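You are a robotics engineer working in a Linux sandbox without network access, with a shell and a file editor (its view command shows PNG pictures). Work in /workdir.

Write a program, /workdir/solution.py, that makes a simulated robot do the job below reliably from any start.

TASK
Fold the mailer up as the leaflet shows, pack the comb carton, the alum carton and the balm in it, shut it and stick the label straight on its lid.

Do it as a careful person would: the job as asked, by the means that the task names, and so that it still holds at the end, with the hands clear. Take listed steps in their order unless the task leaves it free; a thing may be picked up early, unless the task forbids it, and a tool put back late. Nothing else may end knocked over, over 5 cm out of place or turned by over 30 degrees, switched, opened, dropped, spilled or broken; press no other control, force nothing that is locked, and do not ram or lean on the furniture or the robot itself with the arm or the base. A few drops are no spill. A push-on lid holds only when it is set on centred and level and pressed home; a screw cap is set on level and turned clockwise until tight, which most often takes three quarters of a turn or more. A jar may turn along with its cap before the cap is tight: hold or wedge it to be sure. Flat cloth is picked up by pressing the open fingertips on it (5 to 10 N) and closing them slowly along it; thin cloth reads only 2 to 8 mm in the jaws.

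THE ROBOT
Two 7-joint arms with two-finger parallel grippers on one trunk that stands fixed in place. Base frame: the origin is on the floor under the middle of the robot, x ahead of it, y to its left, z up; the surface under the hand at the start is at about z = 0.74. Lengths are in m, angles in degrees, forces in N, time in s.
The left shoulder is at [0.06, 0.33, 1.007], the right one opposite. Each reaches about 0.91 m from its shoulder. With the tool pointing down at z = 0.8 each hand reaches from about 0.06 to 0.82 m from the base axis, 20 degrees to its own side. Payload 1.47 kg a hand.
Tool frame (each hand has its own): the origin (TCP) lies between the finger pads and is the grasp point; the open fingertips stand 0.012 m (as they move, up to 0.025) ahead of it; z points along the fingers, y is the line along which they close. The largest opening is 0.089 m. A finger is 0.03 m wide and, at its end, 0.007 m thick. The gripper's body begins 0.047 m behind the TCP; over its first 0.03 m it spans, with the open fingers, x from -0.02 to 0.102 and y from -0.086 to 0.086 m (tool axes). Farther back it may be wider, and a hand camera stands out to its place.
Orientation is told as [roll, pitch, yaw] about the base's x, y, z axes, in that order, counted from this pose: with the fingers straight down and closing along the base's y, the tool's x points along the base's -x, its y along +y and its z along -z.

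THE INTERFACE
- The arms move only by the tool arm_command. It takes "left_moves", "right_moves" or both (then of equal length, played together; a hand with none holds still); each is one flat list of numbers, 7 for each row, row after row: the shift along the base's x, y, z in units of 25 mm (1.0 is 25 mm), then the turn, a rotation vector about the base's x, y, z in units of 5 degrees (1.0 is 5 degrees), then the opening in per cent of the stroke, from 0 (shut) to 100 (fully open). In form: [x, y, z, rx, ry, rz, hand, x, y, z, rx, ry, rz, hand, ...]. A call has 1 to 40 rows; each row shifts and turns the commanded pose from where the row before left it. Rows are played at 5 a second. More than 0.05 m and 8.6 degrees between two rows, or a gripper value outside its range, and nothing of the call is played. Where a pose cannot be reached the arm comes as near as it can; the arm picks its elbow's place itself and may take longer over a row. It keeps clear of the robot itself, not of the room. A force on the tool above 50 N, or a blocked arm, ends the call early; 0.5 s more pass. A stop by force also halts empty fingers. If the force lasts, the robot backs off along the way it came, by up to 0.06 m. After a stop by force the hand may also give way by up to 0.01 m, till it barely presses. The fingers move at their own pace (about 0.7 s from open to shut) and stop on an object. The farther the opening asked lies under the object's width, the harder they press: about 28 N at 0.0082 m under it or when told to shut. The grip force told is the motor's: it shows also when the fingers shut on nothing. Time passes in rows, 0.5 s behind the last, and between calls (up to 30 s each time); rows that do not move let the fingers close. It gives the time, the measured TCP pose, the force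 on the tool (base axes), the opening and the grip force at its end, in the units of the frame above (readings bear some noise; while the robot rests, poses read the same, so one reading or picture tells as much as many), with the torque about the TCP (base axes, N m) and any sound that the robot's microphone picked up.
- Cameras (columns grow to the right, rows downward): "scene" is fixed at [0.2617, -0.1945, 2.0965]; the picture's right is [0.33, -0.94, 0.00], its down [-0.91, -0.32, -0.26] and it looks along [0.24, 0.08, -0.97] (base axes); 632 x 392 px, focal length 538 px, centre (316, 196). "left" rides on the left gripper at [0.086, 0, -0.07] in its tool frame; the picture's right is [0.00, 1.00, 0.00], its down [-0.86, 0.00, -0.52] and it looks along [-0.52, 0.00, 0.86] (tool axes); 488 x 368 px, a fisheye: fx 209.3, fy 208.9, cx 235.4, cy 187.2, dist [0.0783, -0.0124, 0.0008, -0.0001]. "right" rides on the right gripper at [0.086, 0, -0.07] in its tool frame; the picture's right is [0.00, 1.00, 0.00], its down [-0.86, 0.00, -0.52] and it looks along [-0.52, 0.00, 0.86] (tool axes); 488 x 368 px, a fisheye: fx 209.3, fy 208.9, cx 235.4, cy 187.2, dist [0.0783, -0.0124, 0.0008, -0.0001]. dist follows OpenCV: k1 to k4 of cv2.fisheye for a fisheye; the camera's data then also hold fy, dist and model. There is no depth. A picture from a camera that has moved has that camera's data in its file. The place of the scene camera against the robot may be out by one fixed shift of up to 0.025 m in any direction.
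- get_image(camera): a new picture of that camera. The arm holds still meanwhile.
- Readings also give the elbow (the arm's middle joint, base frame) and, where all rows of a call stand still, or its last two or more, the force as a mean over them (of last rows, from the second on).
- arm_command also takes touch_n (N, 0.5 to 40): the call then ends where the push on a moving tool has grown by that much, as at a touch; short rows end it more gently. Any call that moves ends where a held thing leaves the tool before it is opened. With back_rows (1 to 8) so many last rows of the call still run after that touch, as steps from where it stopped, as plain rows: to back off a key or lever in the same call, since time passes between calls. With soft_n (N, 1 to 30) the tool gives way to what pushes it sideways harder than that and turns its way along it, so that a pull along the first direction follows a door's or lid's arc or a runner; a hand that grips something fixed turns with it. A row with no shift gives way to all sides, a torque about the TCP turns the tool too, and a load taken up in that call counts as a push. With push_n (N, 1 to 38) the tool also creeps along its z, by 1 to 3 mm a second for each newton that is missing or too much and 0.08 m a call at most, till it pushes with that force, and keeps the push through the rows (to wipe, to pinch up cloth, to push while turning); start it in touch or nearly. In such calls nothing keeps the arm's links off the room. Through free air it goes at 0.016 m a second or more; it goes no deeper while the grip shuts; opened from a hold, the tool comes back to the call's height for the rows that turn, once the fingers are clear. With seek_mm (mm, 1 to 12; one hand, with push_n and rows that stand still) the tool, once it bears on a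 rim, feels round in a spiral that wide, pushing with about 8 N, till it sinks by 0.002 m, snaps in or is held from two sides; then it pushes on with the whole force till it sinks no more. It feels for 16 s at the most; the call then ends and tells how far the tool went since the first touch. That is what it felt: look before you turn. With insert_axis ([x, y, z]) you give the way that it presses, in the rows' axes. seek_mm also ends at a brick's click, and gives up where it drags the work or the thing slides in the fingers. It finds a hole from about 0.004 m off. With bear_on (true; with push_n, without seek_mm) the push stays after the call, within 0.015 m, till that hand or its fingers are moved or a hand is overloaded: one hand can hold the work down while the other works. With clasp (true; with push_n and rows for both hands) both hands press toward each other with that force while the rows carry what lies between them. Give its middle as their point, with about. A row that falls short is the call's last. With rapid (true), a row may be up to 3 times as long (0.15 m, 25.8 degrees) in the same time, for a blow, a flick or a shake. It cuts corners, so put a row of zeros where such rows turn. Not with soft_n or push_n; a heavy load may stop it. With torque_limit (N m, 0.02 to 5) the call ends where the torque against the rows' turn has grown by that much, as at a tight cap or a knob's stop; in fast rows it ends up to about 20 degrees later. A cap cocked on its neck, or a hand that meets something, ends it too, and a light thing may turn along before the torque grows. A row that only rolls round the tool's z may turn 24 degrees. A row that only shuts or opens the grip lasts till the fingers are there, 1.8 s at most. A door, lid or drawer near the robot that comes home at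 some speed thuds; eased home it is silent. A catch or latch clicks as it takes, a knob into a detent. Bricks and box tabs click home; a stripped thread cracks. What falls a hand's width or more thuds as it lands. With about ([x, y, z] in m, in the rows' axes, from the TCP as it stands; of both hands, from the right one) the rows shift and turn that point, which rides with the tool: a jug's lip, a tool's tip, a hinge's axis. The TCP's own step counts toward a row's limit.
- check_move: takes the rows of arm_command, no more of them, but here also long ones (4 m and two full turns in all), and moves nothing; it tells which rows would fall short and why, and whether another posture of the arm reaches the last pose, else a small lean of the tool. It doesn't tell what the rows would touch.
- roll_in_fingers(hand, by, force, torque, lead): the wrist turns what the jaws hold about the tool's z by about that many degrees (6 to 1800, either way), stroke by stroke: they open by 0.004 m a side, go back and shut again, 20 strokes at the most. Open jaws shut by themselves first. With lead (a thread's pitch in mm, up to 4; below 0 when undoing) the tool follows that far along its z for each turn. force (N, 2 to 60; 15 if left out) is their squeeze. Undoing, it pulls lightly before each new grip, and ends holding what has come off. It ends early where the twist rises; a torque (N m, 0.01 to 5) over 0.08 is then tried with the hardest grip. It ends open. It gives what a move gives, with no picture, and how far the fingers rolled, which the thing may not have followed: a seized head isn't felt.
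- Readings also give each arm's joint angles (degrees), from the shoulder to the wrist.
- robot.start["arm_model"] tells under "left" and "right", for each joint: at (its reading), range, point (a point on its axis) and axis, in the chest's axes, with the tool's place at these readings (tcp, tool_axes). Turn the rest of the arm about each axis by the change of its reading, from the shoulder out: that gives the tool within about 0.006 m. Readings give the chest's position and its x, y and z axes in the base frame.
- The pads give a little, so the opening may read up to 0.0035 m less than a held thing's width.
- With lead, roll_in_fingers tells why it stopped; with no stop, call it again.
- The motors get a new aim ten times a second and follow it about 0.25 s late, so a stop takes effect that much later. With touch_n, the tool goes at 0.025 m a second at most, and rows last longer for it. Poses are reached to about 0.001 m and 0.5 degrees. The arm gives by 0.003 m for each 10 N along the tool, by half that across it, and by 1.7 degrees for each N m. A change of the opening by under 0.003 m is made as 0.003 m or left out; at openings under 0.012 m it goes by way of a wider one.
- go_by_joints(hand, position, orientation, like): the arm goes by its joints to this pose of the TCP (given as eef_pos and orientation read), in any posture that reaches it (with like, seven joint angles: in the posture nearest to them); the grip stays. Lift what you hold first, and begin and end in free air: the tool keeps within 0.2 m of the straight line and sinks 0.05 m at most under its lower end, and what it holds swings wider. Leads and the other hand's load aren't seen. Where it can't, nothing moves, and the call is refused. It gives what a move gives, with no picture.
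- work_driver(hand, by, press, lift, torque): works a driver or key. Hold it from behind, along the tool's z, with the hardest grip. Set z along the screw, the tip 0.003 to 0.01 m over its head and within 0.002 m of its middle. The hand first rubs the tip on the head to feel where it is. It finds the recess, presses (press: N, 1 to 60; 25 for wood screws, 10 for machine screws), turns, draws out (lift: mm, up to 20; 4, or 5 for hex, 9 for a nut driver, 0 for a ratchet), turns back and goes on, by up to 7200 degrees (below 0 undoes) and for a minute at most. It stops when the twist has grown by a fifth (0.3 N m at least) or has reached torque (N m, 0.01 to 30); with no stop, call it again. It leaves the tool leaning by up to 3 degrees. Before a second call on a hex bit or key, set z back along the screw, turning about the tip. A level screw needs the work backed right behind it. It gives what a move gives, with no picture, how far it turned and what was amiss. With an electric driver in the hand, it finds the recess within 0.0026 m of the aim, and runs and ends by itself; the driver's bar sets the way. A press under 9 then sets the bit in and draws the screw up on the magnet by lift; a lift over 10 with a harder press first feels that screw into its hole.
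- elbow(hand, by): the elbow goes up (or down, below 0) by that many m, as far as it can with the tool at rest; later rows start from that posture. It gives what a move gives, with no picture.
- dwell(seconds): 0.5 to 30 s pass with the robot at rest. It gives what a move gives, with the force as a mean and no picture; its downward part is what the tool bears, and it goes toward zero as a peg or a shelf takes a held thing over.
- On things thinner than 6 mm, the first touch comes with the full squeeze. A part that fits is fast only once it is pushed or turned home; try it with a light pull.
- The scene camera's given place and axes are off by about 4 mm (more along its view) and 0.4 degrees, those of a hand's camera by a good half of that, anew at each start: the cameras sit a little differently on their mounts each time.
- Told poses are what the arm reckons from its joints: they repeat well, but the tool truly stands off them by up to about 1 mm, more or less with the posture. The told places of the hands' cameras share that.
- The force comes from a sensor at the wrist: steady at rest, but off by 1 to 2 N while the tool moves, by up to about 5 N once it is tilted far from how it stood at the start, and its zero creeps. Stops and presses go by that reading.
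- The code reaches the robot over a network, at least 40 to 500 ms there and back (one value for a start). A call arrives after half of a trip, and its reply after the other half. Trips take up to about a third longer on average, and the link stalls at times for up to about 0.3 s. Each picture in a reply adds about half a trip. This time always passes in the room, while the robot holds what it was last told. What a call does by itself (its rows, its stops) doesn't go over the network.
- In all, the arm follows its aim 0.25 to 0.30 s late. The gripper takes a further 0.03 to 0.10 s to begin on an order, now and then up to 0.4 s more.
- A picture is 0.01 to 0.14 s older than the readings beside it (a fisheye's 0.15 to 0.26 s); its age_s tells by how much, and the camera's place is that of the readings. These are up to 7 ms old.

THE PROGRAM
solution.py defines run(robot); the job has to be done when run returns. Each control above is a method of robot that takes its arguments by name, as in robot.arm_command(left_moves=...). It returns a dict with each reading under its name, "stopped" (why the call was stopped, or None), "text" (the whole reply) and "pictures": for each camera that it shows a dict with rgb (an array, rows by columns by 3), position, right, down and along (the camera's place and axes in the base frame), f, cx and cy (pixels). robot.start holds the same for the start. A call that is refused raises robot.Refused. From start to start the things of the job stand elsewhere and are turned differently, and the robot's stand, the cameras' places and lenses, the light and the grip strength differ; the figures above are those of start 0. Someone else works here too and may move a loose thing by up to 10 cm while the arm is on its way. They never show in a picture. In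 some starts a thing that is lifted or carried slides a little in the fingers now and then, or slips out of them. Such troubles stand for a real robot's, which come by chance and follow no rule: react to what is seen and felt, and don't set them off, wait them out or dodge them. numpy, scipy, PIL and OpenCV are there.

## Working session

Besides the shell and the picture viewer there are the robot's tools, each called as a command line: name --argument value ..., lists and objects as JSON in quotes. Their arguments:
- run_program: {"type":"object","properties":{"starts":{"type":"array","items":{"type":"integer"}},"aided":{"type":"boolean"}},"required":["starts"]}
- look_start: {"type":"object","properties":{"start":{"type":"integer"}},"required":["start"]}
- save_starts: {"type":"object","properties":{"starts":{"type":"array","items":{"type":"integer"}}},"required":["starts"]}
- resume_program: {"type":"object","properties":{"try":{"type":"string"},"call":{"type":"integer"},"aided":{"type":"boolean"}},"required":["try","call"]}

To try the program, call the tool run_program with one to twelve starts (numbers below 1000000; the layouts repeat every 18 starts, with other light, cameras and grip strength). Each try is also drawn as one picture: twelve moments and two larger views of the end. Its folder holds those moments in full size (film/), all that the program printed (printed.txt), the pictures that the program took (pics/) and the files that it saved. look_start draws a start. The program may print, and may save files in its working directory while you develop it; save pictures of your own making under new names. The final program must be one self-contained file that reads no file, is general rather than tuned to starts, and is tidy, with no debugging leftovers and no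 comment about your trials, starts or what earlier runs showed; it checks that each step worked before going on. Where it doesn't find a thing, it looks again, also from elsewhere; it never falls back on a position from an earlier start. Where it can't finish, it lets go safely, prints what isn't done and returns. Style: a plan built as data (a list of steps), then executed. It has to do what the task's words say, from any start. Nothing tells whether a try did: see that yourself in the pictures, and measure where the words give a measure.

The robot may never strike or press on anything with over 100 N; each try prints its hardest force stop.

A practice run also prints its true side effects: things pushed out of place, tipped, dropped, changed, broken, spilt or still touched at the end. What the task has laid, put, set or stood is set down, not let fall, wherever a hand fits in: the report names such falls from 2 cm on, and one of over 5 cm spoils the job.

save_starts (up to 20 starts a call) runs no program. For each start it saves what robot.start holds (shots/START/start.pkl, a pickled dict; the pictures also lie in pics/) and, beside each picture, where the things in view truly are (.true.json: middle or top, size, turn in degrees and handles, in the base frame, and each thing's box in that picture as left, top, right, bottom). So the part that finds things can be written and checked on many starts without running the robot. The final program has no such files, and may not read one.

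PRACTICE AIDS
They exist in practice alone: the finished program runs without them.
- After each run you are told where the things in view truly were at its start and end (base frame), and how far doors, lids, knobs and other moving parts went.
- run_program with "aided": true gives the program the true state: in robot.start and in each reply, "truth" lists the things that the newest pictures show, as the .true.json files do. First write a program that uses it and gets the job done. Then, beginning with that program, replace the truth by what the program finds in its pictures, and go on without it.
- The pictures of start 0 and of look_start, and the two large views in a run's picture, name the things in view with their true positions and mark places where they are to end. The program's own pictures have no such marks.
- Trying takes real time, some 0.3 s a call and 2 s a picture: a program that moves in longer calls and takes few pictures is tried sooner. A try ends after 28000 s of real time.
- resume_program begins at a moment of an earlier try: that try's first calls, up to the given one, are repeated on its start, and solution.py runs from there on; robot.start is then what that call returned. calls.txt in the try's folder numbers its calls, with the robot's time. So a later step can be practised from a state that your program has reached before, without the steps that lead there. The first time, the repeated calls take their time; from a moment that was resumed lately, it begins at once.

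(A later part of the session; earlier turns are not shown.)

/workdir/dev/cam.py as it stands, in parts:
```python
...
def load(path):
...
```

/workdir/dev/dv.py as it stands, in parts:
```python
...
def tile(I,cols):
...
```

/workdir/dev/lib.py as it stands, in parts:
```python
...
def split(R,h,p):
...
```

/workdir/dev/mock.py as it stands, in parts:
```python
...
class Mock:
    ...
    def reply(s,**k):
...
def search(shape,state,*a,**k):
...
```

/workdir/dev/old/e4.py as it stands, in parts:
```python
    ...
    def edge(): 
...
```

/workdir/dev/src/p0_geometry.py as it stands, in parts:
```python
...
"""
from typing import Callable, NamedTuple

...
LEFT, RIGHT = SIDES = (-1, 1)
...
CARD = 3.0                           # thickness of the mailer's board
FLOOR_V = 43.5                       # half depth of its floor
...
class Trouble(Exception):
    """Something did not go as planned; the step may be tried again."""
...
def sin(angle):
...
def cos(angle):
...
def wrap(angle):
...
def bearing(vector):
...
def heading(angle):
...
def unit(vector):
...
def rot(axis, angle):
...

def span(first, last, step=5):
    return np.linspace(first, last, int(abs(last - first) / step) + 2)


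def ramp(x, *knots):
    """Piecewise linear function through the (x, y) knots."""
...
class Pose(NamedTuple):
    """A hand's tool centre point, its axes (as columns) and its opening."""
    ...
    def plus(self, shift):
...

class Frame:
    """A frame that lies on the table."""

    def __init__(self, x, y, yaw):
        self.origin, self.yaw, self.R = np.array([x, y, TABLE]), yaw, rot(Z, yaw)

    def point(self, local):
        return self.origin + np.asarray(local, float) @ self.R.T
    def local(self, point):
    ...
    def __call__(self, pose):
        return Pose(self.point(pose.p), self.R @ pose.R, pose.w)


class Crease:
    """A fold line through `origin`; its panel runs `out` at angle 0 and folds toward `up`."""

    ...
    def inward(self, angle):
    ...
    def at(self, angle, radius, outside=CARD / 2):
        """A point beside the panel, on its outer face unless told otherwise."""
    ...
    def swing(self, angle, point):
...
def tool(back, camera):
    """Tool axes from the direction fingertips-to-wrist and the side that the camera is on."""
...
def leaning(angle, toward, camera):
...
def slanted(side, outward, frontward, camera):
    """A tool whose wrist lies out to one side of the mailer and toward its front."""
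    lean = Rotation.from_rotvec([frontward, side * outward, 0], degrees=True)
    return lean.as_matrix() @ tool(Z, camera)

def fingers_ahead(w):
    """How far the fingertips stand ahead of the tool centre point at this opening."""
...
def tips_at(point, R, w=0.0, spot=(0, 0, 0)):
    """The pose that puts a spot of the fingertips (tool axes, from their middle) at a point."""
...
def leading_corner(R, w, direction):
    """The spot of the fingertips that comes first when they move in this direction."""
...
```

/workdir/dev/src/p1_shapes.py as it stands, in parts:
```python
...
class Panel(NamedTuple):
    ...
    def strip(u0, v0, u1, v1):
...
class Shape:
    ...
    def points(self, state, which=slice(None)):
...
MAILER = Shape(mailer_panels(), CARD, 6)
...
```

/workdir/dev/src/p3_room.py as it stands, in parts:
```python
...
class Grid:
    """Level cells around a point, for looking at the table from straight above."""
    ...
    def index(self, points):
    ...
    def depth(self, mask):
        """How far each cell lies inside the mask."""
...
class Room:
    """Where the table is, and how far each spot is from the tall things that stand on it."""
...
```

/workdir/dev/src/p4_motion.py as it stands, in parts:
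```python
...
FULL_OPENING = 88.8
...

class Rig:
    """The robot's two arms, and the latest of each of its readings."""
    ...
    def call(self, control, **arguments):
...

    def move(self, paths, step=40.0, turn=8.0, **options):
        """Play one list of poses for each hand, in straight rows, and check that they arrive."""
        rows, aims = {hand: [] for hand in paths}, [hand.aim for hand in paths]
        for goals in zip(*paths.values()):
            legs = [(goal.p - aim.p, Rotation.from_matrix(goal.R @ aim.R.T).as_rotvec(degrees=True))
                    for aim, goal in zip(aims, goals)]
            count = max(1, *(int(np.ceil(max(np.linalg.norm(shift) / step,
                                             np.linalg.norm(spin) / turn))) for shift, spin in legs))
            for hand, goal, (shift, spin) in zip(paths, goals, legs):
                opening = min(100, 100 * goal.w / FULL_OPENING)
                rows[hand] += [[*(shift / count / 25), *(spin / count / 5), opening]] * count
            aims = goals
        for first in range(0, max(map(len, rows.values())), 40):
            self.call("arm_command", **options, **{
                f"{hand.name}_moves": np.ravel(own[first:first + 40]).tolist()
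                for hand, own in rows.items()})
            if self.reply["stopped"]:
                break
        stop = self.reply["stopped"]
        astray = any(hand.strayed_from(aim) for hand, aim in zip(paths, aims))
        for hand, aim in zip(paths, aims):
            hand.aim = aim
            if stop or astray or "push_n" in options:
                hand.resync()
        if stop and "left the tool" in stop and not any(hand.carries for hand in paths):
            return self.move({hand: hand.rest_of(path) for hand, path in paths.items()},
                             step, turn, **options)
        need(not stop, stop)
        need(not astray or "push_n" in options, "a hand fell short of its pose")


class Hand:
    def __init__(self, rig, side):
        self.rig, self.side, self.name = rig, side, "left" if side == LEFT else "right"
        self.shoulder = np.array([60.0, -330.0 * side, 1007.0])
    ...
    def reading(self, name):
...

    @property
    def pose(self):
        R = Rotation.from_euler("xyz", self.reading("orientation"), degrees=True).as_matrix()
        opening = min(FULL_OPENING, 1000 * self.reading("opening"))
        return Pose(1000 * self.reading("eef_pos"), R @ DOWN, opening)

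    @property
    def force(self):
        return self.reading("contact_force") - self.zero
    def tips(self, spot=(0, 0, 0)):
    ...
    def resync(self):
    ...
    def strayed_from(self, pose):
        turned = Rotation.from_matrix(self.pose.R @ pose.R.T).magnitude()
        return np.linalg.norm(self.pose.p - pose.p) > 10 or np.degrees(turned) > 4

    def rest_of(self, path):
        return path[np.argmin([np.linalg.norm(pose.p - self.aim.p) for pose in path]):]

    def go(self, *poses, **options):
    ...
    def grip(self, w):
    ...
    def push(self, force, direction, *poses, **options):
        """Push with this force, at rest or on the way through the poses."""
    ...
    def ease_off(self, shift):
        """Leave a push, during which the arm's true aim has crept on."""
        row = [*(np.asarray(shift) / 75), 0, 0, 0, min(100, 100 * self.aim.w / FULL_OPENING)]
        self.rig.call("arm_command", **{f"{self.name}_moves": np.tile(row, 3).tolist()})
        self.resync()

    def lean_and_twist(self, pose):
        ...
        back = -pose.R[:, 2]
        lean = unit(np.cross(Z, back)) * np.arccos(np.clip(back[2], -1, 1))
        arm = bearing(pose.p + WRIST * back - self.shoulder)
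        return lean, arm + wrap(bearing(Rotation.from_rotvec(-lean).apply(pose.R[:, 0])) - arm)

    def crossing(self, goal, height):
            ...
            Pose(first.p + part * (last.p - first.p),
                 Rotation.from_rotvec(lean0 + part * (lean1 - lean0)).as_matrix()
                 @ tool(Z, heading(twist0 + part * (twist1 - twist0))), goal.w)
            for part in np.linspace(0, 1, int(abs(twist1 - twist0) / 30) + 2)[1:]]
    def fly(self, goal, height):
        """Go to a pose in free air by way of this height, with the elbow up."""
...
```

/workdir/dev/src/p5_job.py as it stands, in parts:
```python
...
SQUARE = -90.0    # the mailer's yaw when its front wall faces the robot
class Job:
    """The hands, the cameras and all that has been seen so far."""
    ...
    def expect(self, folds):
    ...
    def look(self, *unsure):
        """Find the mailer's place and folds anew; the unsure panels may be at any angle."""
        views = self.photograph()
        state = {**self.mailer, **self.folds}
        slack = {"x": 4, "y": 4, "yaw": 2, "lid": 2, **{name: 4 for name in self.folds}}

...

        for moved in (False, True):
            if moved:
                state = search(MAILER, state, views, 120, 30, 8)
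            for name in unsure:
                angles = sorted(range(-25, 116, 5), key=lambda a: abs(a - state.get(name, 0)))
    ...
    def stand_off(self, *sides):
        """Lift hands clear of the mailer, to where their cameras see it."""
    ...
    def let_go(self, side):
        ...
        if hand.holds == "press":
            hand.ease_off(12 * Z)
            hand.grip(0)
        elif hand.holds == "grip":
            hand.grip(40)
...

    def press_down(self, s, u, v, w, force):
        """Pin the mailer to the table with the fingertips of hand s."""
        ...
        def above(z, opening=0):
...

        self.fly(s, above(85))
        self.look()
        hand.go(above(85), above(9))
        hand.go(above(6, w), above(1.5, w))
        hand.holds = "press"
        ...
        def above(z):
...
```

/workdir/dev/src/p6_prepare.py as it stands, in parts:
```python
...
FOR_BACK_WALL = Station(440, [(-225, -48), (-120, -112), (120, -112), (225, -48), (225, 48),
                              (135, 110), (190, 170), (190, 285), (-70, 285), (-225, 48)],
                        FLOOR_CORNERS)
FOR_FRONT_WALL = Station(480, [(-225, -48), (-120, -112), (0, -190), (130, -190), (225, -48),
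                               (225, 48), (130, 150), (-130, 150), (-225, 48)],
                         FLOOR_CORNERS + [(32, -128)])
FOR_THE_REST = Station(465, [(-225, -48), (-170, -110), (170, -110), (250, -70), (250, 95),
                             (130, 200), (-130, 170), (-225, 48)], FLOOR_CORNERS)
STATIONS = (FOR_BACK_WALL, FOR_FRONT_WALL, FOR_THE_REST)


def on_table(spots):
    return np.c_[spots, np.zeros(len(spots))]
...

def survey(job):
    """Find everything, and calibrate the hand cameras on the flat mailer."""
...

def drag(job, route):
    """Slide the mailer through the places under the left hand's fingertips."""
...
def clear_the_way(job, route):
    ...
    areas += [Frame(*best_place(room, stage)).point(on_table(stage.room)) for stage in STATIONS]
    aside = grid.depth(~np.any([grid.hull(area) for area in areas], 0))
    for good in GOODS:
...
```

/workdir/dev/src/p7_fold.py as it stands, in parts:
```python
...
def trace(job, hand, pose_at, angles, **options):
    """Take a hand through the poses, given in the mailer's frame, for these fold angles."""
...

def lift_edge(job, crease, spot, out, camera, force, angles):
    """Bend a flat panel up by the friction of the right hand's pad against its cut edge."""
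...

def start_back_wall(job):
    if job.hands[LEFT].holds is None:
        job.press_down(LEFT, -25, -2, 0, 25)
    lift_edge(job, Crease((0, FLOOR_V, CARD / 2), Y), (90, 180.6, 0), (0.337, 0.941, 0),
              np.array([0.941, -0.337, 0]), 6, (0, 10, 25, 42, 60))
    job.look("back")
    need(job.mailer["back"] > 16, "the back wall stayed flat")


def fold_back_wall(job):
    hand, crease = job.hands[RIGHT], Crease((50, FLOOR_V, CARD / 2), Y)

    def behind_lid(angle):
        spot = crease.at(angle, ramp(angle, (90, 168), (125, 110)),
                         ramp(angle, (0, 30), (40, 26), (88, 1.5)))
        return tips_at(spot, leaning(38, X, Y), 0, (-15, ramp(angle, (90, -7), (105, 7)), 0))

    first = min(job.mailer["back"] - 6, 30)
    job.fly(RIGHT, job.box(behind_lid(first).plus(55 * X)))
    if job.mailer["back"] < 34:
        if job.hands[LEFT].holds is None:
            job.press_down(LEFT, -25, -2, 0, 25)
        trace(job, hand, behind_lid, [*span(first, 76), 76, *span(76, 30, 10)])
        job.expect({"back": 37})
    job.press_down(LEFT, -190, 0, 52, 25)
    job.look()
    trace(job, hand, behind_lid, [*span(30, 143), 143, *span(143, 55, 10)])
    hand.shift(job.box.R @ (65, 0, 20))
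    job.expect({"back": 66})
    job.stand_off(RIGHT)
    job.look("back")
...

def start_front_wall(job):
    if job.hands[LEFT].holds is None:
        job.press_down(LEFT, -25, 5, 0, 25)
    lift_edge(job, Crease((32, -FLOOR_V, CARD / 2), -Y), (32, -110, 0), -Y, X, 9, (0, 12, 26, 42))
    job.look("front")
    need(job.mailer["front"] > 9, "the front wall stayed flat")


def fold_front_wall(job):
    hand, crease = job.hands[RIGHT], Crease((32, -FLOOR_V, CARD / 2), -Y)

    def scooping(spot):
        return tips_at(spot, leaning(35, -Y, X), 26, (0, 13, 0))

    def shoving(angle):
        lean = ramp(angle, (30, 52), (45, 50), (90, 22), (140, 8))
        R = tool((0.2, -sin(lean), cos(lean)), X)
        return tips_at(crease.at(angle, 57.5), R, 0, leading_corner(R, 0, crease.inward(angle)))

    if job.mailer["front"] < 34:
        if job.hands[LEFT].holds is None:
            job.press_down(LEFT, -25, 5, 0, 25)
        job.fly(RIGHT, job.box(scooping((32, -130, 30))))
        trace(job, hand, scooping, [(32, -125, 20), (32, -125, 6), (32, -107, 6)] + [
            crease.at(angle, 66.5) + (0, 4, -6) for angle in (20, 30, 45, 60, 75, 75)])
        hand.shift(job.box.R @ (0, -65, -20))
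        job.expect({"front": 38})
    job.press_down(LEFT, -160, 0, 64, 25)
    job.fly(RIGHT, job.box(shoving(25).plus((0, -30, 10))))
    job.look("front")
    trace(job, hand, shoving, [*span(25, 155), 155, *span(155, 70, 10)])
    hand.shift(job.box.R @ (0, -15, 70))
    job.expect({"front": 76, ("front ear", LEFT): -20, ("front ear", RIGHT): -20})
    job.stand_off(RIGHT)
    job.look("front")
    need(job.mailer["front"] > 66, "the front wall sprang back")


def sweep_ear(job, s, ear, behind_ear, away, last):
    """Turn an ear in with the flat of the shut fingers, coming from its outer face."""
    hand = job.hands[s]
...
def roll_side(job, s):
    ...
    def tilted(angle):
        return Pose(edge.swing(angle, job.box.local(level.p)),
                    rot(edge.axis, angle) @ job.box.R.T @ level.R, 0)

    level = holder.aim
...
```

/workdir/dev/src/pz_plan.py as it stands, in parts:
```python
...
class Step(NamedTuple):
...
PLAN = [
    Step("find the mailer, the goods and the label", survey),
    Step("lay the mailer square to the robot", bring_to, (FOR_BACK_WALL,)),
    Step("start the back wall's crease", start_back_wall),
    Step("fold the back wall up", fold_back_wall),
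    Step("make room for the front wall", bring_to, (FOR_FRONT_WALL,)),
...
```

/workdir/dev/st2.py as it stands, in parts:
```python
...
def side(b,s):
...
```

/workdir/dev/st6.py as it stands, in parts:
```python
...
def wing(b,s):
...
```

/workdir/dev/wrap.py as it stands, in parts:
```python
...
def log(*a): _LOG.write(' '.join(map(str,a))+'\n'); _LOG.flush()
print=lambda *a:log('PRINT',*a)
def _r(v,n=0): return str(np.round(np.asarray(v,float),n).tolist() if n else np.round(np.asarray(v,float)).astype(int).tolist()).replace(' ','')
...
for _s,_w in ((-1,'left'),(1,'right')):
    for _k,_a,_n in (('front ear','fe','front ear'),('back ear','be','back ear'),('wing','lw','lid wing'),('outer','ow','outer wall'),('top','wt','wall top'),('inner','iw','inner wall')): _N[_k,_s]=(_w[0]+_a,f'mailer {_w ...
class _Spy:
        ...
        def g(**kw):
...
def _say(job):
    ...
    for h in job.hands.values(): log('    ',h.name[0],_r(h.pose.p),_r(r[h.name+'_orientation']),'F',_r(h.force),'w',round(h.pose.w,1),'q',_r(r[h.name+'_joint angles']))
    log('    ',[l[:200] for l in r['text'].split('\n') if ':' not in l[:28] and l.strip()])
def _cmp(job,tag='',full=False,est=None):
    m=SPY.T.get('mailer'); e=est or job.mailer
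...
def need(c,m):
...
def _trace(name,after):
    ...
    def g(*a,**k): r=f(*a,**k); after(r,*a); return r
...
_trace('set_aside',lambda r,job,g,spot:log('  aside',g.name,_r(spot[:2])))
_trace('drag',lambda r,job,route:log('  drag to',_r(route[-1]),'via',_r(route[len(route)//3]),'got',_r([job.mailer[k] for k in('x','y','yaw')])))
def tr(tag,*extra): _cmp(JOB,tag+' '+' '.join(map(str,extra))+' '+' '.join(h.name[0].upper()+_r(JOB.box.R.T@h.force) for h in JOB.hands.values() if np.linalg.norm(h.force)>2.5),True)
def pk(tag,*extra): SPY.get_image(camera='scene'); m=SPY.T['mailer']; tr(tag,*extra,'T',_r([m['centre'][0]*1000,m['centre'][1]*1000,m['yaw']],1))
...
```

```bash
cd /workdir/dev; python - <<'E'
import json
d=json.load(open('/workdir/shots/17/pics/000_scene.true.json'))
for t in d['things']:
    if 'inner wall' in t['name'] or 'outer' in t['name']: print(t['name'],t.get('size'))
p='src/p6_prepare.py'; s=open(p).read()
a=s.index("def on_table("); b=s.index("def survey(")
s=s[:a]+'''def at_places(places, spots):
    """Where spots of the mailer's frame lie for each (x, y, yaw) of the mailer."""
    x, y, yaw = np.moveaxis(np.asarray(places, float)[..., None], -2, 0)
    u, v = np.asarray(spots, float).T[:2]
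    return np.stack([x + cos(yaw) * u - sin(yaw) * v, y + sin(yaw) * u + cos(yaw) * v], -1)


def drawback(room, station, places, margin):
    """How ill the places suit a station."""
    outline = np.linspace(station.room, np.roll(station.room, 1, 0), 12).reshape(-1, 2)
    cramped = margin - room.grid.at(room.clear, at_places(places, outline)).min(-1)
    overhang = margin - room.grid.at(room.inside, at_places(places, station.footing)).min(-1)
    x, y, yaw = np.transpose(places)
    return (10 * (cramped.clip(0) + overhang.clip(0) + (abs(wrap(yaw - SQUARE)) - 2).clip(0))
            + np.hypot(x - station.best_x, 0.6 * y))


def best_place(room, station):
    places = np.array([(x, y, SQUARE) for x in range(280, 600, 5) for y in range(-60, 220, 5)])
    return places[drawback(room, station, places, 14).argmin()]


def routes_between(start, goal):
    """Series of places that lead from one to the other by way of various detours."""
    routes, turn = [], wrap(goal[2] - start[2])
    for turn in [turn, turn - 360 * np.sign(turn)][:1 + (abs(turn) > 140)]:
        end = np.array([*goal[:2], start[2] + turn])
        for shift in 20 * (np.indices((11, 11)).reshape(2, -1).T - 5):
            via = (start + end)[:2] / 2 + shift
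            for parts in ((0.5, 0.5), (0, 1)):
                stops = [start, *([*via, start[2] + part * turn] for part in parts), end]
                routes.append(np.vstack([np.linspace(*leg, 8) for leg in zip(stops, stops[1:])]))
    return np.array(routes)


def plan_steering(job, goal):
    """The side to steer by, where that hand's camera points (along u), and the route."""
    room, routes, plans = job.room, routes_between(job.place, goal), []
    steps = np.diff(routes, axis=1)
    rightward = steps[..., 0] * cos(routes[:, 1:, 2]) + steps[..., 1] * sin(routes[:, 1:, 2])

    def lack(margin, distances, spots):
        return (margin - room.grid.at(distances, at_places(routes, spots)).min(-1)).clip(0).sum(-1)

    rim = job.box.local(MAILER.points(job.mailer))[::12]
    common = (np.linalg.norm(steps, axis=2).sum(1)
              + 10 * (lack(18, room.clear, rim) + lack(70, room.inside, [(0, 0)])))
    for s, hand in job.hands.items():
        arms = at_places(routes, [(s * STEER_U, 0)])[:, :, 0] - hand.shoulder[:2]
        stretch = (abs(np.linalg.norm(arms, axis=2) - 470) - 200).clip(0).sum(1)
        for camera in SIDES:
            twist = abs(wrap(routes[..., 2] + 90 * (1 - camera) - bearing(arms.T).T))
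            body = [(s * STEER_U + camera * x, y) for x, y in ((0, 86), (0, -86), (-25, 0), (105, 0))]
            cost = (common + 3 * (s * rightward).clip(0).sum(1) + 20 * (camera != s)
                    + 20 * (stretch + (twist - 150).clip(0).sum(1) + lack(15, room.clear, body))
                    + lack(50, room.inside, [(s * STEER_U, 0)]))
            plans.append((cost.min(), s, camera, routes[cost.argmin()]))
    return min(plans, key=lambda plan: plan[0])[1:]


'''+s[b:]
a=s.index("def drag("); b=s.index("    aside = grid.depth(")
s=s[:a]+'''def steer(job, s, camera, route):
    """Slide the mailer along the route, the jaws of hand s loosely astride its flat side."""
    hand, start = job.hands[s], job.box

    def astride(z, w):
        return job.box(tips_at((s * STEER_U, 0, z), tool(Z, camera * X), w))

    job.stand_off(-s)
    job.fly(s, astride(70, FULL_OPENING))
    job.look()
    need(np.linalg.norm(job.box.origin - start.origin) < 15, "the mailer has been moved")
    hand.go(astride(10, FULL_OPENING))
    hand.go(astride(1.5, FULL_OPENING), step=5)
    hand.go(*[astride(1.5, STEER_OPENING)] * 2)
    hand.push(3, -Z)
    tr('caged', _r(job.box.local(hand.tips()), 1), hand.pose.w, hand.reading('gripper_force'))
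    hand.ease_off(1.5 * Z)
    for places in (route, route[-1:], route[-1:]):
        grasp = job.box.relative(hand.aim)
        hand.go(*(Frame(*place)(grasp) for place in places), step=12, turn=3)
        job.mailer.update(x=route[-1][0], y=route[-1][1], yaw=wrap(route[-1][2]))
        job.look()
        tr('steered', _r(job.box.local(hand.tips()), 1))
        miss = job.place - route[-1]
        if np.linalg.norm(miss[:2]) < 4 and abs(wrap(miss[2])) < 1.5:
            break
    hand.grip(FULL_OPENING)
    hand.shift(70 * Z)


def bring_to(job, station):
    """Make sure that the mailer lies where the next stage has room."""
    goal = best_place(job.room, station)
    for tolerance in (12, 20, 30, 40, 50):
        if drawback(job.room, station, job.place, 8) < drawback(job.room, station, goal, 8) + tolerance:
            return
        s, camera, route = plan_steering(job, goal)
        clear_the_way(job, route)
        steer(job, s, camera, route)
        job.look()
    raise Trouble("the mailer does not follow the fingers")


def clear_the_way(job, route):
    """Set aside the goods that lie where the mailer and the fingers will pass."""
    room, grid = job.room, job.room.grid
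    areas = [*at_places(route, job.box.local(MAILER.points(job.mailer))[::6]),
             *(at_places(best_place(room, station), station.room) for station in STATIONS)]
'''+s[b:]
s=s.replace("STATIONS = (FOR_BACK_WALL, FOR_FRONT_WALL, FOR_THE_REST)\n","""STATIONS = (FOR_BACK_WALL, FOR_FRONT_WALL, FOR_THE_REST)
STEER_U = 196.0          # where the jaws straddle a flat inner wall to steer the mailer
STEER_OPENING = 82.0     # a little wider than that wall, which is not to be squeezed
""")
open(p,'w').write(s)

p='src/p0_geometry.py'; s=open(p).read()
s=s.replace("""        return Pose(self.point(pose.p), self.R @ pose.R, pose.w)
""","""        return Pose(self.point(pose.p), self.R @ pose.R, pose.w)

    def relative(self, pose):
        return Pose(self.local(pose.p), self.R.T @ pose.R, pose.w)
""")
open(p,'w').write(s)

p='src/p4_motion.py'; s=open(p).read()
s=s.replace("""        self.rig.call("arm_command", **{f"{self.name}_moves": np.tile(row, 3).tolist()})
        self.resync()
""","""        goal = self.aim.plus(shift)
        self.rig.call("arm_command", **{f"{self.name}_moves": np.tile(row, 3).tolist()})
        self.resync()
        if np.linalg.norm(self.aim.p - goal.p) > 3:
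            self.go(goal)
""")
open(p,'w').write(s)

p='src/p5_job.py'; s=open(p).read()
s=s.replace("""    @property
    def box(self):
        return Frame(self.mailer["x"], self.mailer["y"], self.mailer["yaw"])
""","""    @property
    def place(self):
        return np.array([self.mailer[name] for name in ("x", "y", "yaw")])

    @property
    def box(self):
        return Frame(*self.place)
""")
s=s.replace("""        for moved in (False, True):
            if moved:
                state = search(MAILER, state, views, 120, 30, 8)
""","""        for radius, turn, step in ((0, 0, 0), (24, 8, 3), (120, 30, 8), (240, 180, 14)):
            state = {**self.mailer, **self.folds}
            if radius:
                state = search(MAILER, state, views, radius, turn, step)
""").replace("""        state = {**self.mailer, **self.folds}
        slack""","        slack")
s=s.replace("""            hand.ease_off(12 * Z)
            hand.grip(0)
""","""            hand.ease_off((10 + fingers_ahead(0) - fingers_ahead(hand.aim.w)) * Z)
            hand.grip(0)
""")
s=s.replace("def press_down(self, s, u, v, w, force):","def press_down(self, s, u, v, w, force, look=True):").replace("""        self.fly(s, above(85))
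        self.look()
""","""        self.fly(s, above(85))
        if look:
            self.look()
""")
open(p,'w').write(s)

p='src/p7_fold.py'; s=open(p).read()
a=s.index("def lift_edge("); b=s.index("def fold_back_wall(")
s=s[:a]+'''def start_back_wall(job):
    """Bend the lid up a little by the friction of a pad against the cut edge of its wing."""
    hand, crease = job.hands[RIGHT], Crease((0, FLOOR_V, CARD / 2), Y)
    spot, out = np.array([90, 180.6, 0]), heading(70.3)
    R = leaning(3, out, np.cross(out, Z))
    pad = (0, 25 * np.sign(R[:, 1] @ out), 0)
    beside = tips_at(spot + 8 * out + 2 * Z, R, 50, pad)
    if job.mailer.get("back", 0) > 9:
        return
    job.press_down(LEFT, -25, -2, 0, 25)
    job.fly(RIGHT, job.box(beside.plus(45 * Z)))
    job.look()
    box, angles = job.box, (0, 10, 25, 42, 55)
    hand.go(box(beside))
    hand.push(6, -Z)
    for _ in range(4):
        hand.push(10, box.R @ -out)
        if hand.force @ box.R @ out > 7.5 and (box.local(hand.tips(pad)) - spot) @ out < 2:
            break
    for a, b in zip(angles, angles[1:]):
        rise = box.R @ (crease.swing(b, spot) - crease.swing(a, spot))
        hand.push(8, box.R @ rot(crease.axis, (a + b) / 2) @ -out, hand.aim.plus(rise), step=4)
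        pk('up', b, _r(box.local(hand.tips(pad)),1))
    hand.ease_off(box.R @ (35 * out - 5 * Z))
    hand.shift(30 * Z)
    job.look("back")
    need(job.mailer["back"] > 9, "the back wall stayed flat")


'''+s[b:]
a=s.index("def start_front_wall("); b=s.index("def sweep_ear(")
s=s[:a]+'''def start_front_wall(job):
    """Tip the mailer back by its lid, get a finger under the front wall and scoop that up."""
    hand, holder = job.hands[RIGHT], job.hands[LEFT]
    front, back = Crease((32, -FLOOR_V, CARD / 2), -Y), Crease((-30, FLOOR_V, CARD / 2), Y)

    def scooping(spot, w=26):
        return tips_at(spot, leaning(35, -Y, X), w, (0, w / 2, 0))

    def on_lid(angle):
        R = leaning(12, -X, -X)
        return tips_at(back.at(angle, 185, -CARD / 2), R, 0, leading_corner(R, 0, -back.inward(angle)))

    if job.mailer.get("front", 0) > 30:
        return
    job.stand_off(*SIDES)
    job.look("back", "front")
    upright = job.mailer["back"]
    job.fly(RIGHT, job.box(scooping((32, -128, 6), 50)))
    job.fly(LEFT, job.box(on_lid(upright + 8)))
    trace(job, holder, on_lid, span(upright + 8, upright - 11, 2))
    pk('tipped')
    hand.go(job.box(scooping((32, -98, 6), 50)), step=8)
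    trace(job, holder, on_lid, span(upright - 11, upright + 8, 2))
    pk('resting')
    job.press_down(LEFT, -35, 8, 0, 25, look=False)
    pk('pressed')
    trace(job, hand, scooping, [front.at(angle, 66.5) + (0, 4, -6) for angle in (25, 35, 45, 60, 75)]
          + [front.at(angle, 59) for angle in (85, 95, 105, 105, 80)])
    hand.shift(job.box.R @ (0, -65, 0))
    job.expect({"front": 55})
    job.stand_off(RIGHT)
    job.look("front")
    need(job.mailer["front"] > 30, "the front wall stayed flat")


def fold_front_wall(job):
    hand, crease = job.hands[RIGHT], Crease((32, -FLOOR_V, CARD / 2), -Y)

    def shoving(angle):
        lean = ramp(angle, (30, 52), (45, 50), (90, 22), (140, 8))
        R = tool((0.2, -sin(lean), cos(lean)), X)
        return tips_at(crease.at(angle, 57.5), R, 0, leading_corner(R, 0, crease.inward(angle)))

    job.press_down(LEFT, -160, 0, 64, 25)
    first = job.mailer["front"] - 12
    job.fly(RIGHT, job.box(shoving(first).plus((0, -30, 10))))
    job.look()
    trace(job, hand, shoving, [*span(first, 155), 155, *span(155, 70, 10)])
    hand.shift(job.box.R @ (0, -15, 70))
    job.expect({"front": 76, ("front ear", LEFT): -20, ("front ear", RIGHT): -20})
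    job.stand_off(RIGHT)
    job.look("front")
    need(job.mailer["front"] > 66, "the front wall sprang back")


'''+s[b:]
s=s.replace("""        return Pose(edge.swing(angle, job.box.local(level.p)),
                    rot(edge.axis, angle) @ job.box.R.T @ level.R, 0)
""","""        p, R, w = job.box.relative(level)
        return Pose(edge.swing(angle, p), rot(edge.axis, angle) @ R, w)
""")
open(p,'w').write(s)
p='wrap.py'; s=open(p).read()
s=s.replace("_trace('drag',lambda r,job,route:log('  drag to',","_trace('steer',lambda r,job,s,c,route:log('  steer',s,c,'to',")
open(p,'w').write(s)
E
cat > s/t.py <<'E'
from dv import *
import types
for run in ('046_start17','046_start3'):
    D=pickle.load(open(glob.glob(f'/workdir/runs/{run}/**/dev.pkl',recursive=True)[0],'rb'))['states'][1][1]
    job=Job.__new__(Job); job.mailer=D['mailer']; job.room=Room.__new__(Room); job.room.__dict__.update({k:v.astype(float) for k,v in D['room'].items()},grid=Grid(550,0,450,750,4))
    job.hands={s:types.SimpleNamespace(shoulder=np.array([60.0, -330.0 * s, 1007.0])) for s in SIDES}
    t=time.time(); g=[best_place(job.room,s) for s in STATIONS]; s,c,r=plan_steering(job,g[0]); print(g,s,c,r[[0,7,15,23]].round().tolist(),time.time()-t, drawback(job.room,STATIONS[0],job.place,8))
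E
./py s/t.py; ./mk tries=2 verb=0
```

```text
mailer left inner wall None
mailer left outer wall None
mailer right outer wall None
[array([440.,   0., -90.]), array([490.,   0., -90.]), array([465.,   0., -90.])] 1 1 [[524.0, 5.0, -84.0], [442.0, 3.0, -87.0], [442.0, 3.0, -87.0], [440.0, 0.0, -90.0]] 0.30106282234191895 203.1193143053635
[array([315.,   0., -90.]), array([455.,   5., -90.]), array([420.,  55., -90.])] -1 -1 [[441.0, 86.0, 114.0], [338.0, 43.0, 114.0], [338.0, 43.0, 270.0], [315.0, 0.0, 270.0]] 0.3633451461791992 1596.5408790319216
```

run_program --starts '[17,3]' --aided true

```text
start 17: the program ran to its end; ended at 255 s after 185 calls; force stops 1, the hardest at 50 N; side effects: none; picture: runs/049_start17/film.png
truly, at the start (base frame, m): mailer middle [0.523, 0.006, 0.741], turned -84.0 degrees; comb carton middle [0.725, 0.213, 0.748], turned 43.0 degrees; mailer inside top [0.527, 0.006, 0.743], turned -84.0 degrees; alum carton middle [0.626, 0.296, 0.748], turned 26.0 degrees; balm middle [0.421, 0.208, 0.748], turned -79.0 degrees; label middle [0.534, -0.373, 0.815], turned -97.0 degrees; mailer left inner wall middle [0.505, 0.192, 0.741], turned to -0.0 degrees (shut 90.0, open 0.0); mailer left wall top middle [0.508, 0.157, 0.741], turned to -0.0 degrees (shut 90.0, open 0.0); mailer left outer wall middle [0.512, 0.121, 0.741], turned to -0.0 degrees (shut 90.0, open 0.0); mailer left front ear middle [0.44, 0.097, 0.741], turned to -0.0 degrees (shut 90.0, open 0.0); mailer left back ear middle [0.587, 0.112, 0.741], turned to 0.0 degrees (shut 90.0, open 0.0); mailer right front ear middle [0.459, -0.1, 0.741], turned to -0.0 degrees (shut 90.0, open 0.0); mailer front wall middle [0.448, -0.002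, 0.741], turned to 0.0 degrees (shut 90.0, open 0.0); mailer left lid wing middle [0.662, 0.116, 0.741], turned to 0.0 degrees (shut 90.0, open 0.0); mailer right outer wall middle [0.535, -0.109, 0.741], turned to -0.0 degrees (shut 90.0, open 0.0); mailer right wall top middle [0.539, -0.145, 0.741], turned to -0.0 degrees (shut 90.0, open 0.0)
truly, at the end (base frame, m): mailer middle [0.448, -0.003, 0.751], turned -92.0 degrees; comb carton middle [0.725, 0.213, 0.748], turned 43.0 degrees; mailer inside top [0.452, -0.003, 0.752], turned -92.0 degrees; alum carton middle [0.626, 0.296, 0.748], turned 26.0 degrees; balm middle [0.42, 0.274, 0.748], turned -79.0 degrees; mailer right lid wing middle [0.593, -0.103, 0.743], turned to 1.2 degrees (shut 90.0, open 0.0); mailer tuck flap middle [0.668, -0.011, 0.742], turned to 0.0 degrees (shut 90.0, open 0.0); mailer right back ear middle [0.518, -0.104, 0.742], turned to 0.0 degrees (shut 90.0, open 0.0); mailer lid middle [0.597, -0.008, 0.742], turned to -0.9 degrees (shut 90.0, open 0.0); label feeder middle [0.594, -0.38, 0.777], turned -97.0 degrees; mailer back wall middle [0.523, -0.006, 0.742], turned to 13.4 degrees (shut 90.0, open 0.0); mailer right wall top middle [0.443, -0.155, 0.751], turned to -0.0 degrees (shut 90.0, open 0.0); mailer right inner wall middle [0.441, -0.189, 0.751], turned to 0.0 degrees (shut 90.0, open 0.0); mailer leaflet middle [0.9, -0.102, 0.873], turned -80.0 degrees; mailer right outer wall middle [0.444, -0.119, 0.751], turned to 0.0 degrees (shut 90.0, open 0.0); mailer left lid wing middle [0.599, 0.087, 0.742], turned to 0.0 degrees (shut 90.0, open 0.0)
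truly, parts that move: mailer left inner wall turns from 90 (shut) to 0 (open) degrees: -0 at the start, -0 to -0 on the way, -0 at the end; mailer left wall top turns from 90 (shut) to 0 (open) degrees: -0 at the start, -0 to -0 on the way, -0 at the end; mailer left outer wall turns from 90 (shut) to 0 (open) degrees: -0 at the start, -0 to -0 on the way, 0 at the end; mailer left front ear turns from 90 (shut) to 0 (open) degrees: -0 at the start, -0 to -0 on the way, 0 at the end; mailer left back ear turns from 90 (shut) to 0 (open) degrees: 0 at the start, 0 to 0 on the way, 0 at the end; mailer right front ear turns from 90 (shut) to 0 (open) degrees: -0 at the start, -0 to -0 on the way, 0 at the end; mailer front wall turns from 90 (shut) to 0 (open) degrees: 0 at the start, 0 to 0.1 on the way, 0.1 at the end; mailer left lid wing turns from 90 (shut) to 0 (open) degrees: 0 at the start, 0 to 0 on the way, 0 at the end

start 3: the program ran to its end; ended at 158 s after 83 calls; force stops 0; side effects: order box is still touched; order box front is still touched; order box back is still touched; order box lid is still touched; order box flap is still touched; order box right dust is still touched; picture: runs/049_start3/film.png
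truly, at the start (base frame, m): mailer middle [0.441, 0.086, 0.741], turned 113.0 degrees; comb carton middle [0.573, 0.385, 0.748], turned 21.0 degrees; mailer inside top [0.438, 0.084, 0.743], turned 113.0 degrees; alum carton middle [0.269, 0.343, 0.748], turned 99.0 degrees; balm middle [0.262, 0.252, 0.748], turned 41.0 degrees; label middle [0.348, -0.236, 0.815], turned -127.0 degrees; mailer left outer wall middle [0.487, -0.021, 0.741], turned to -0.0 degrees (shut 90.0, open 0.0); mailer left wall top middle [0.501, -0.054, 0.741], turned to -0.0 degrees (shut 90.0, open 0.0); mailer left back ear middle [0.411, -0.034, 0.741], turned to 0.0 degrees (shut 90.0, open 0.0); mailer left inner wall middle [0.514, -0.086, 0.741], turned to -0.0 degrees (shut 90.0, open 0.0); mailer left front ear middle [0.548, 0.024, 0.741], turned to -0.0 degrees (shut 90.0, open 0.0); mailer left lid wing middle [0.341, -0.06, 0.741], turned to 0.0 degrees (shut 90.0, open 0.0); mailer back wall middle [0.371, 0.056, 0.741], turned to -0.0 degrees (shut 90.0, open 0.0); mailer front wall middle [0.511, 0.115, 0.741], turned to -0.0 degrees (shut 90.0, open 0.0); mailer lid middle [0.303, 0.027, 0.741], turned to -0.0 degrees (shut 90.0, open 0.0); label feeder middle [0.397, -0.273, 0.777], turned -127.0 degrees
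truly, at the end (base frame, m): mailer middle [0.136, 0.059, 0.741], turned -171.0 degrees; comb carton middle [0.573, 0.385, 0.748], turned 21.0 degrees; mailer inside top [0.136, 0.055, 0.743], turned -171.0 degrees; alum carton middle [0.268, 0.344, 0.748], turned 96.0 degrees; label middle [0.348, -0.236, 0.815], turned -127.0 degrees; label feeder middle [0.397, -0.273, 0.777], turned -127.0 degrees; mailer left lid wing middle [0.253, -0.073, 0.742], turned to 0.0 degrees (shut 90.0, open 0.0); mailer left back ear middle [0.245, 0.001, 0.742], turned to 0.0 degrees (shut 90.0, open 0.0); mailer left inner wall middle [0.32, 0.089, 0.742], turned to -0.1 degrees (shut 90.0, open 0.0); mailer left wall top middle [0.286, 0.083, 0.742], turned to 0.2 degrees (shut 90.0, open 0.0); mailer left front ear middle [0.221, 0.148, 0.742], turned to 0.1 degrees (shut 90.0, open 0.0); mailer left outer wall middle [0.25, 0.077, 0.742], turned to -0.0 degrees (shut 90.0, open 0.0); mailer tuck flap middle [0.171, -0.159, 0.741], turned to -0.0 degrees (shut 90.0, open 0.0); mailer lid middle [0.159, -0.09, 0.741], turned to 0.0 degrees (shut 90.0, open 0.0); mailer back wall middle [0.148, -0.016, 0.741], turned to -0.0 degrees (shut 90.0, open 0.0); mailer leaflet middle [0.747, 0.024, 0.873], turned -103.0 degrees
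truly, parts that move: mailer left outer wall turns from 90 (shut) to 0 (open) degrees: -0 at the start, -0 to -0 on the way, -0 at the end; mailer left wall top turns from 90 (shut) to 0 (open) degrees: -0 at the start, -0 to 0.2 on the way, 0.2 at the end; mailer left back ear turns from 90 (shut) to 0 (open) degrees: 0 at the start, 0 to 0 on the way, 0 at the end; mailer left inner wall turns from 90 (shut) to 0 (open) degrees: -0 at the start, -0.1 to -0 on the way, -0.1 at the end; mailer left front ear turns from 90 (shut) to 0 (open) degrees: -0 at the start, -0 to 0.1 on the way, 0.1 at the end; mailer left lid wing turns from 90 (shut) to 0 (open) degrees: 0 at the start, 0 to 0 on the way, 0 at the end; mailer back wall turns from 90 (shut) to 0 (open) degrees: -0 at the start, -0 to -0 on the way, -0 at the end; mailer front wall turns from 90 (shut) to 0 (open) degrees: -0 at the start, -0 to 0.1 on the way, 0.1 at the end
```

```bash
cd /workdir/dev; ./last 2 200
```

```text
# 049_start17
  found label [1,-1,0]
  38 <0 survey @0 [524,5,-84] err [1.2,-0.8,-0.1]
  mounts [0.05,3.59,-4.44,-0.05,0.19,0.14] [-1.01,0.28,1.31,0.06,-0.47,0.39] stations [440,0] [490,0] [465,0]
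  aside balm [420,274]
  64 caged [196.4,0.1,-0.3] 82.5 1.4 R[0,-1,3] [524,6,-84] err [0.6,-0.2,-0.2]
  69 steered [208.6,-2.2,2.1] R[-1,1,5] [490,8,-103] err [0.6,0.8,0.2]
  73 steered [219.2,2.8,2.2] R[-1,0,5] [485,5,-104] err [0.4,1.0,-0.5]
  77 steered [226.6,11.6,2.2] R[-2,-1,5] [485,5,-104] err [0.1,1.5,-0.5]
  steer 1 1 to [440,0,-90] via [442,3,-87] got [485,5,-104]
  93 caged [-196.4,0.4,-0.5] 83.1 1.9 L[0,-1,3] [485,2,-104] err [-0.1,-1.2,0.4]
  98 look 253/0 [455,-10,-86] err [0.3,-2.3,-0.5]
  98 steered [-206.9,-1.7,-0.3]  [455,-10,-86] err [0.3,-2.3,-0.5]
  102 look 261/0 [455,-10,-86] err [0.7,-1.8,-0.0]
  102 steered [-217.3,-1.7,-0.3]  [455,-10,-86] err [0.7,-1.8,-0.0]
  106 steered [-227.4,-0.3,-0.1]  [454,-9,-86] err [0.4,-1.2,0.0]
  steer -1 -1 to [440,0,-90] via [462,2,-97] got [454,-9,-86]
  122 caged [195.6,0.1,-0.2] 82.5 0.8 R[0,-1,3] [454,-8,-86] err [-0.2,-0.3,0.2]
  127 steered [194.6,-0.3,0.9]  [445,-1,-91] err [0.2,0.9,-0.3]
  131 steered [194.6,-0.5,1.0]  [445,-1,-92] err [0.1,0.4,-0.5]
  135 steered [193.7,0.0,1.0]  [445,-1,-92] err [0.1,0.3,0.5]
  steer 1 1 to [440,0,-90] via [447,-5,-88] got [445,-1,-92]
  140 <1 bring_to @38 [445,-1,-92] err [-0.2,-0.0,0.5]
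   stop 157 stopped in row 3 (right hand): the held thing left the tool; the commanded pose is now the
  159 up 10 [90.9,175.8,25.1] T [446.0,-2.0,-92.0] L[-5,-8,24] R[1,7,1] [446,-1,-92] err [-0.3,0.8,0.2] bw=7/0 l=6/0 rlw=4/0
  161 up 25 [91.1,163.5,59.4] T [446.0,-2.0,-92.0] L[-5,-8,24] R[2,7,2] [446,-1,-92] err [-0.3,0.8,0.2] bw=18/0 l=13/0
  163 up 42 [91.2,140.6,93.8] T [446.0,-2.0,-92.0] L[-5,-8,24] R[3,6,4] [446,-1,-92] err [-0.3,0.8,0.2] bw=34/0 l=14/0
  165 up 55 [91.1,117.0,114.6] T [446.0,-2.0,-92.0] L[-5,-8,24] R[4,4,5] [446,-1,-92] err [-0.3,0.8,0.2] bw=47/0 l=14/0
  171 look 163/0 [446,-4,-92] err [-0.3,-2.1,0.0] bw=13/13 l=-1/-1
  171 <2 start_back_wall @140 [446,-4,-92] err [-0.3,-2.1,0.0] rlw=1/0
   stop 173 stopped in row 3 (right hand): the force on the tool passed its limit at 50 N (the reading
  NEED 173 stopped in row 3 (right hand): the force on the tool passed its limit at 50 N (the readings are from after the stop); the commanded pose is now the measured one < fly:766 fly:683 go:633 mov
     l [446,14,770] [0,-12,-91] F [0,0,2] w 0.0 q [25,22,13,129,12,23,114]
     r [670,-137,761] [-38,0,178] F [0,-1,4] w 0.0 q [-8,49,20,91,34,43,-19]
     ["right joints allow a turn about the tool's z of: [200.0, -200.0]", 'stopped in row 3 (right hand): the force on the tool passed its limit at 50 N (the readings are from after the stop); the com
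PRINT Trying to fold the back wall up: stopped in row 3 (right hand): the force on the tool passed its limit at 50 N (the readings are from after the stop); the commanded pose is now the measured one.
  NEED 183 a hand fell short of its pose < fly:766 fly:683 go:633 move:593
     l [425,191,1004] [0,-15,-90] F [0,0,0] w 0.0 q [12,-19,0,132,16,65,96]
     r [672,-138,761] [-38,0,178] F [-8,-4,21] w 1.5 q [-8,49,20,90,34,43,-19]
     ["right joints allow a turn about the tool's z of: [210.0, -200.0]"]
PRINT Trying to fold the back wall up: a hand fell short of its pose.
  NEED 185 a hand fell short of its pose < withdraw:639 shift:636 go:633 move:593
     l [426,206,1061] [0,-15,-90] F [0,0,0] w 0.0 q [11,-21,-1,124,15,75,97]
     r [669,-174,796] [-38,0,178] F [1,-1,1] w 0.0 q [-12,43,20,92,34,48,-19]
     ["right joints allow a turn about the tool's z of: [200.0, -200.0]"]
  get_clear(job)
    ~~~~~~~~~^^^^^
  File "solution.py", line 1521, in get_clear
    hand.withdraw(60)
    ~~~~~~~~~~~~~^^^^
  File "solution.py", line 639, in withdraw
    self.shift(-distance * self.aim.R[:, 2])
    ~~~~~~~~~~^^^^^^^^^^^^^^^^^^^^^^^^^^^^^^
  File "solution.py", line 636, in shift
    self.go(self.aim.plus(shift), **options)
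    ~~~~~~~^^^^^^^^^^^^^^^^^^^^^^^^^^^^^^^^^
  File "solution.py", line 633, in go
    self.rig.move({self: poses}, **options)
    ~~~~~~~~~~~~~^^^^^^^^^^^^^^^^^^^^^^^^^^
  File "solution.py", line 593, in move
    need(not astray or "push_n" in options, "a hand fell short of its pose")
    ~~~~^^^^^^^^^^^^^^^^^^^^^^^^^^^^^^^^^^^^^^^^^^^^^^^^^^^^^^^^^^^^^^^^^^^^
  File "solution.py", line 1607, in need
    _need(c,m)
    ~~~~~^^^^^
  File "solution.py", line 29, in need
    raise Trouble(complaint)
<run_path>.Trouble: a hand fell short of its pose

# 049_start3
  found label [2,-2,1]
  38 <0 survey @0 [441,86,114] err [0.2,0.1,0.5]
  mounts [-1.5,2.35,-3.55,0.09,-0.59,0.52] [0.55,1.31,-5.59,-0.04,-0.24,0.59] stations [320,15] [455,5] [420,55]
  aside balm [372,346]
  62 caged [-196.2,0.5,-0.6] 82.3 0.2 L[1,0,3] [440,87,113] err [-1.0,0.7,0.3]
  NEED 65 a hand fell short of its pose < g:1610 steer:973 go:633 move:593
     l [283,58,756] [0,0,-157] F [2,3,6] w 83.2 q [39,5,11,153,-3,22,76]
     r [421,-115,1004] [0,-15,90] F [0,0,0] w 0.0 q [34,-16,-9,129,13,60,109]
     ["left joints allow a turn about the tool's z of: [290.0, -100.0]"]
PRINT Trying to lay the mailer square to the robot: a hand fell short of its pose.
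  77 look 1/224 [440,87,113] err [304.0,27.7,-75.7]
PRINT Trying to lay the mailer square to the robot: the mailer does not look as expected.
  83 <1 bring_to @38 [440,87,113] err [304.0,27.7,-75.7]
FAILED 1 lay the mailer square to the robot
```

```bash
cd /workdir/dev; sed -n 62,66p ../runs/049_start3/calls.txt; python - <<'E'
p='src/p4_motion.py'; s=open(p).read()
a=s.index("    def move("); b=s.index("class Hand:")
s=s[:a]+'''    def move(self, paths, step=40.0, turn=8.0, **options):
        """Take each hand through its list of poses in straight rows, and see that they arrive."""
        waypoints = [[hand.aim for hand in paths]]
        for goals in zip(*paths.values()):
            legs = [(aim, goal, between(aim, goal)) for aim, goal in zip(waypoints[-1], goals)]
            count = max(1, *(int(np.ceil(max(np.linalg.norm(shift) / step,
                                             np.linalg.norm(spin) / turn)))
                             for _, _, (shift, spin) in legs))
            waypoints += [[Pose(aim.p + part * shift, turned(part * spin) @ aim.R, goal.w)
                           for aim, goal, (shift, spin) in legs]
                          for part in np.arange(1, count + 1) / count]
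        del waypoints[0]
        while waypoints:
            del waypoints[:self.play(dict(zip(paths, zip(*waypoints[:40]))), options)]

    def play(self, paths, options):
        """Play one row for each pose; tell how many of them are done with."""
        self.call("arm_command", **options, **{
            f"{hand.name}_moves": np.ravel([row(*leg) for leg in zip((hand.aim, *path), path)]).tolist()
            for hand, path in paths.items()})
        stop, pushing = self.reply["stopped"], "push_n" in options
        astray = any(hand.strayed_from(path[-1]) for hand, path in paths.items())
        for hand, path in paths.items():
            hand.aim = path[-1]
            if pushing or "now the measured" in self.reply["text"]:
                hand.resync()
        if stop and "left the tool" in stop and not any(hand.carries for hand in paths):
            return int(re.search(r"row (\\d+)", stop)[1])
        need(not stop, stop)
        need(pushing or not astray, "a hand fell short of its pose")
        return len(path)


'''+s[b:]
s=s.replace('''class Rig:''','''def row(start, end):
    """The row of arm_command that leads from one pose to the next."""
    shift, spin = between(start, end)
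    return [*shift / 25, *spin / 5, min(100, 100 * end.w / FULL_OPENING)]


class Rig:''')
s=s.replace('''        turned = Rotation.from_matrix(self.pose.R @ pose.R.T).magnitude()
        return np.linalg.norm(self.pose.p - pose.p) > 10 or np.degrees(turned) > 4

    def rest_of(self, path):
        return path[np.argmin([np.linalg.norm(pose.p - self.aim.p) for pose in path]):]
''','''        shift, spin = between(self.pose, pose)
        return np.linalg.norm(shift) > 10 or np.linalg.norm(spin) > 4
''')
s=s.replace('''        row = [*(np.asarray(shift) / 75), 0, 0, 0, min(100, 100 * self.aim.w / FULL_OPENING)]
        goal = self.aim.plus(shift)
        self.rig.call("arm_command", **{f"{self.name}_moves": np.tile(row, 3).tolist()})
''','''        goal, third = self.aim.plus(shift), row(self.aim, self.aim.plus(shift / 3))
        self.rig.call("arm_command", **{f"{self.name}_moves": np.tile(third, 3).tolist()})
''')
s=s.replace("lean = unit(np.cross(Z, back)) * np.arccos(np.clip(back[2], -1, 1))","lean = unit(np.cross(Z, back)) * np.degrees(np.arccos(np.clip(back[2], -1, 1)))")
s=s.replace("bearing(Rotation.from_rotvec(-lean).apply(pose.R[:, 0]))","bearing(turned(-lean) @ pose.R[:, 0])")
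s=s.replace("Rotation.from_rotvec(lean0 + part * (lean1 - lean0)).as_matrix()\n                 @ tool(","turned(lean0 + part * (lean1 - lean0))\n                 @ tool(")
open(p,'w').write(s)
p='src/p0_geometry.py'; s=open(p).read()
s=s.replace("from typing import","import re\nfrom typing import")
s=s.replace('''def span(''','''def turned(spin):
    return rot(spin, np.linalg.norm(spin))


def span(''')
s=s.replace('''class Frame:''','''def between(start, end):
    """The shift and the rotation vector that lead from one pose to another."""
    return end.p - start.p, Rotation.from_matrix(end.R @ start.R.T).as_rotvec(degrees=True)


class Frame:''')
s=s.replace('''    lean = Rotation.from_rotvec([frontward, side * outward, 0], degrees=True)
    return lean.as_matrix() @ tool(Z, camera)''','''    return turned([frontward, side * outward, 0]) @ tool(Z, camera)''')
open(p,'w').write(s)
p='src/p7_fold.py'; s=open(p).read()
s=s.replace("(0, 10, 25, 42, 55)","(0, 10, 25, 42, 60)").replace('first = min(job.mailer["back"] - 6, 30)','first = np.clip(job.mailer["back"] - 6, 14, 30)')
s=s.replace("        pk('up', b, _r(box.local(hand.tips(pad)),1))\n","")
open(p,'w').write(s)
p='wrap.py'; s=open(p).read()
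s=s.replace("""    log('    ',[l[:200] for l in r['text'].split('\\n') if ':' not in l[:28] and l.strip()])""","""    log('    ',[l[:230] for l in r['text'].split('\\n') if l.strip() and not l.startswith(('left_','right_','time','chest','left j','right j','stopped'))])""")
open(p,'w').write(s)
E
cat > s/e1.py <<'E'
def exp(job):
    s=LEFT; hand=job.hands[s]
    for u in (200,172):
        A=lambda z,w:job.box(tips_at((s*u,0,z),tool(Z,-X),w))
        job.fly(s,A(70,88.8)); job.look(); hand.go(A(10,88.8)); hand.go(A(1,88.8),step=5); o=[]
        for w in (84,80.5,77,73.5):
            hand.go(*[A(1,w)]*3); o.append((w,hand.pose.w,float(hand.reading('gripper_force'))))
            if o[-1][2]>8: break
        log(u,o); hand.go(A(2,88.8),A(2,88.8)); hand.shift(60*Z)
    bring_to(job,FOR_BACK_WALL)
PLAN[1]=Step('exp',exp)
E
sed -i 's/^STEER_U = 196.0 /STEER_U = 186.0 /' src/p6_prepare.py;  ./mk run=049_start3 first=1 last=2 tries=1 exp=s/e1.py
```

```text
62 108.9 s arm_command
63 110.3 s arm_command
64 112.1 s arm_command
65 120.9 s arm_command
66 122.1 s arm_command
resume 049_start3 38
```

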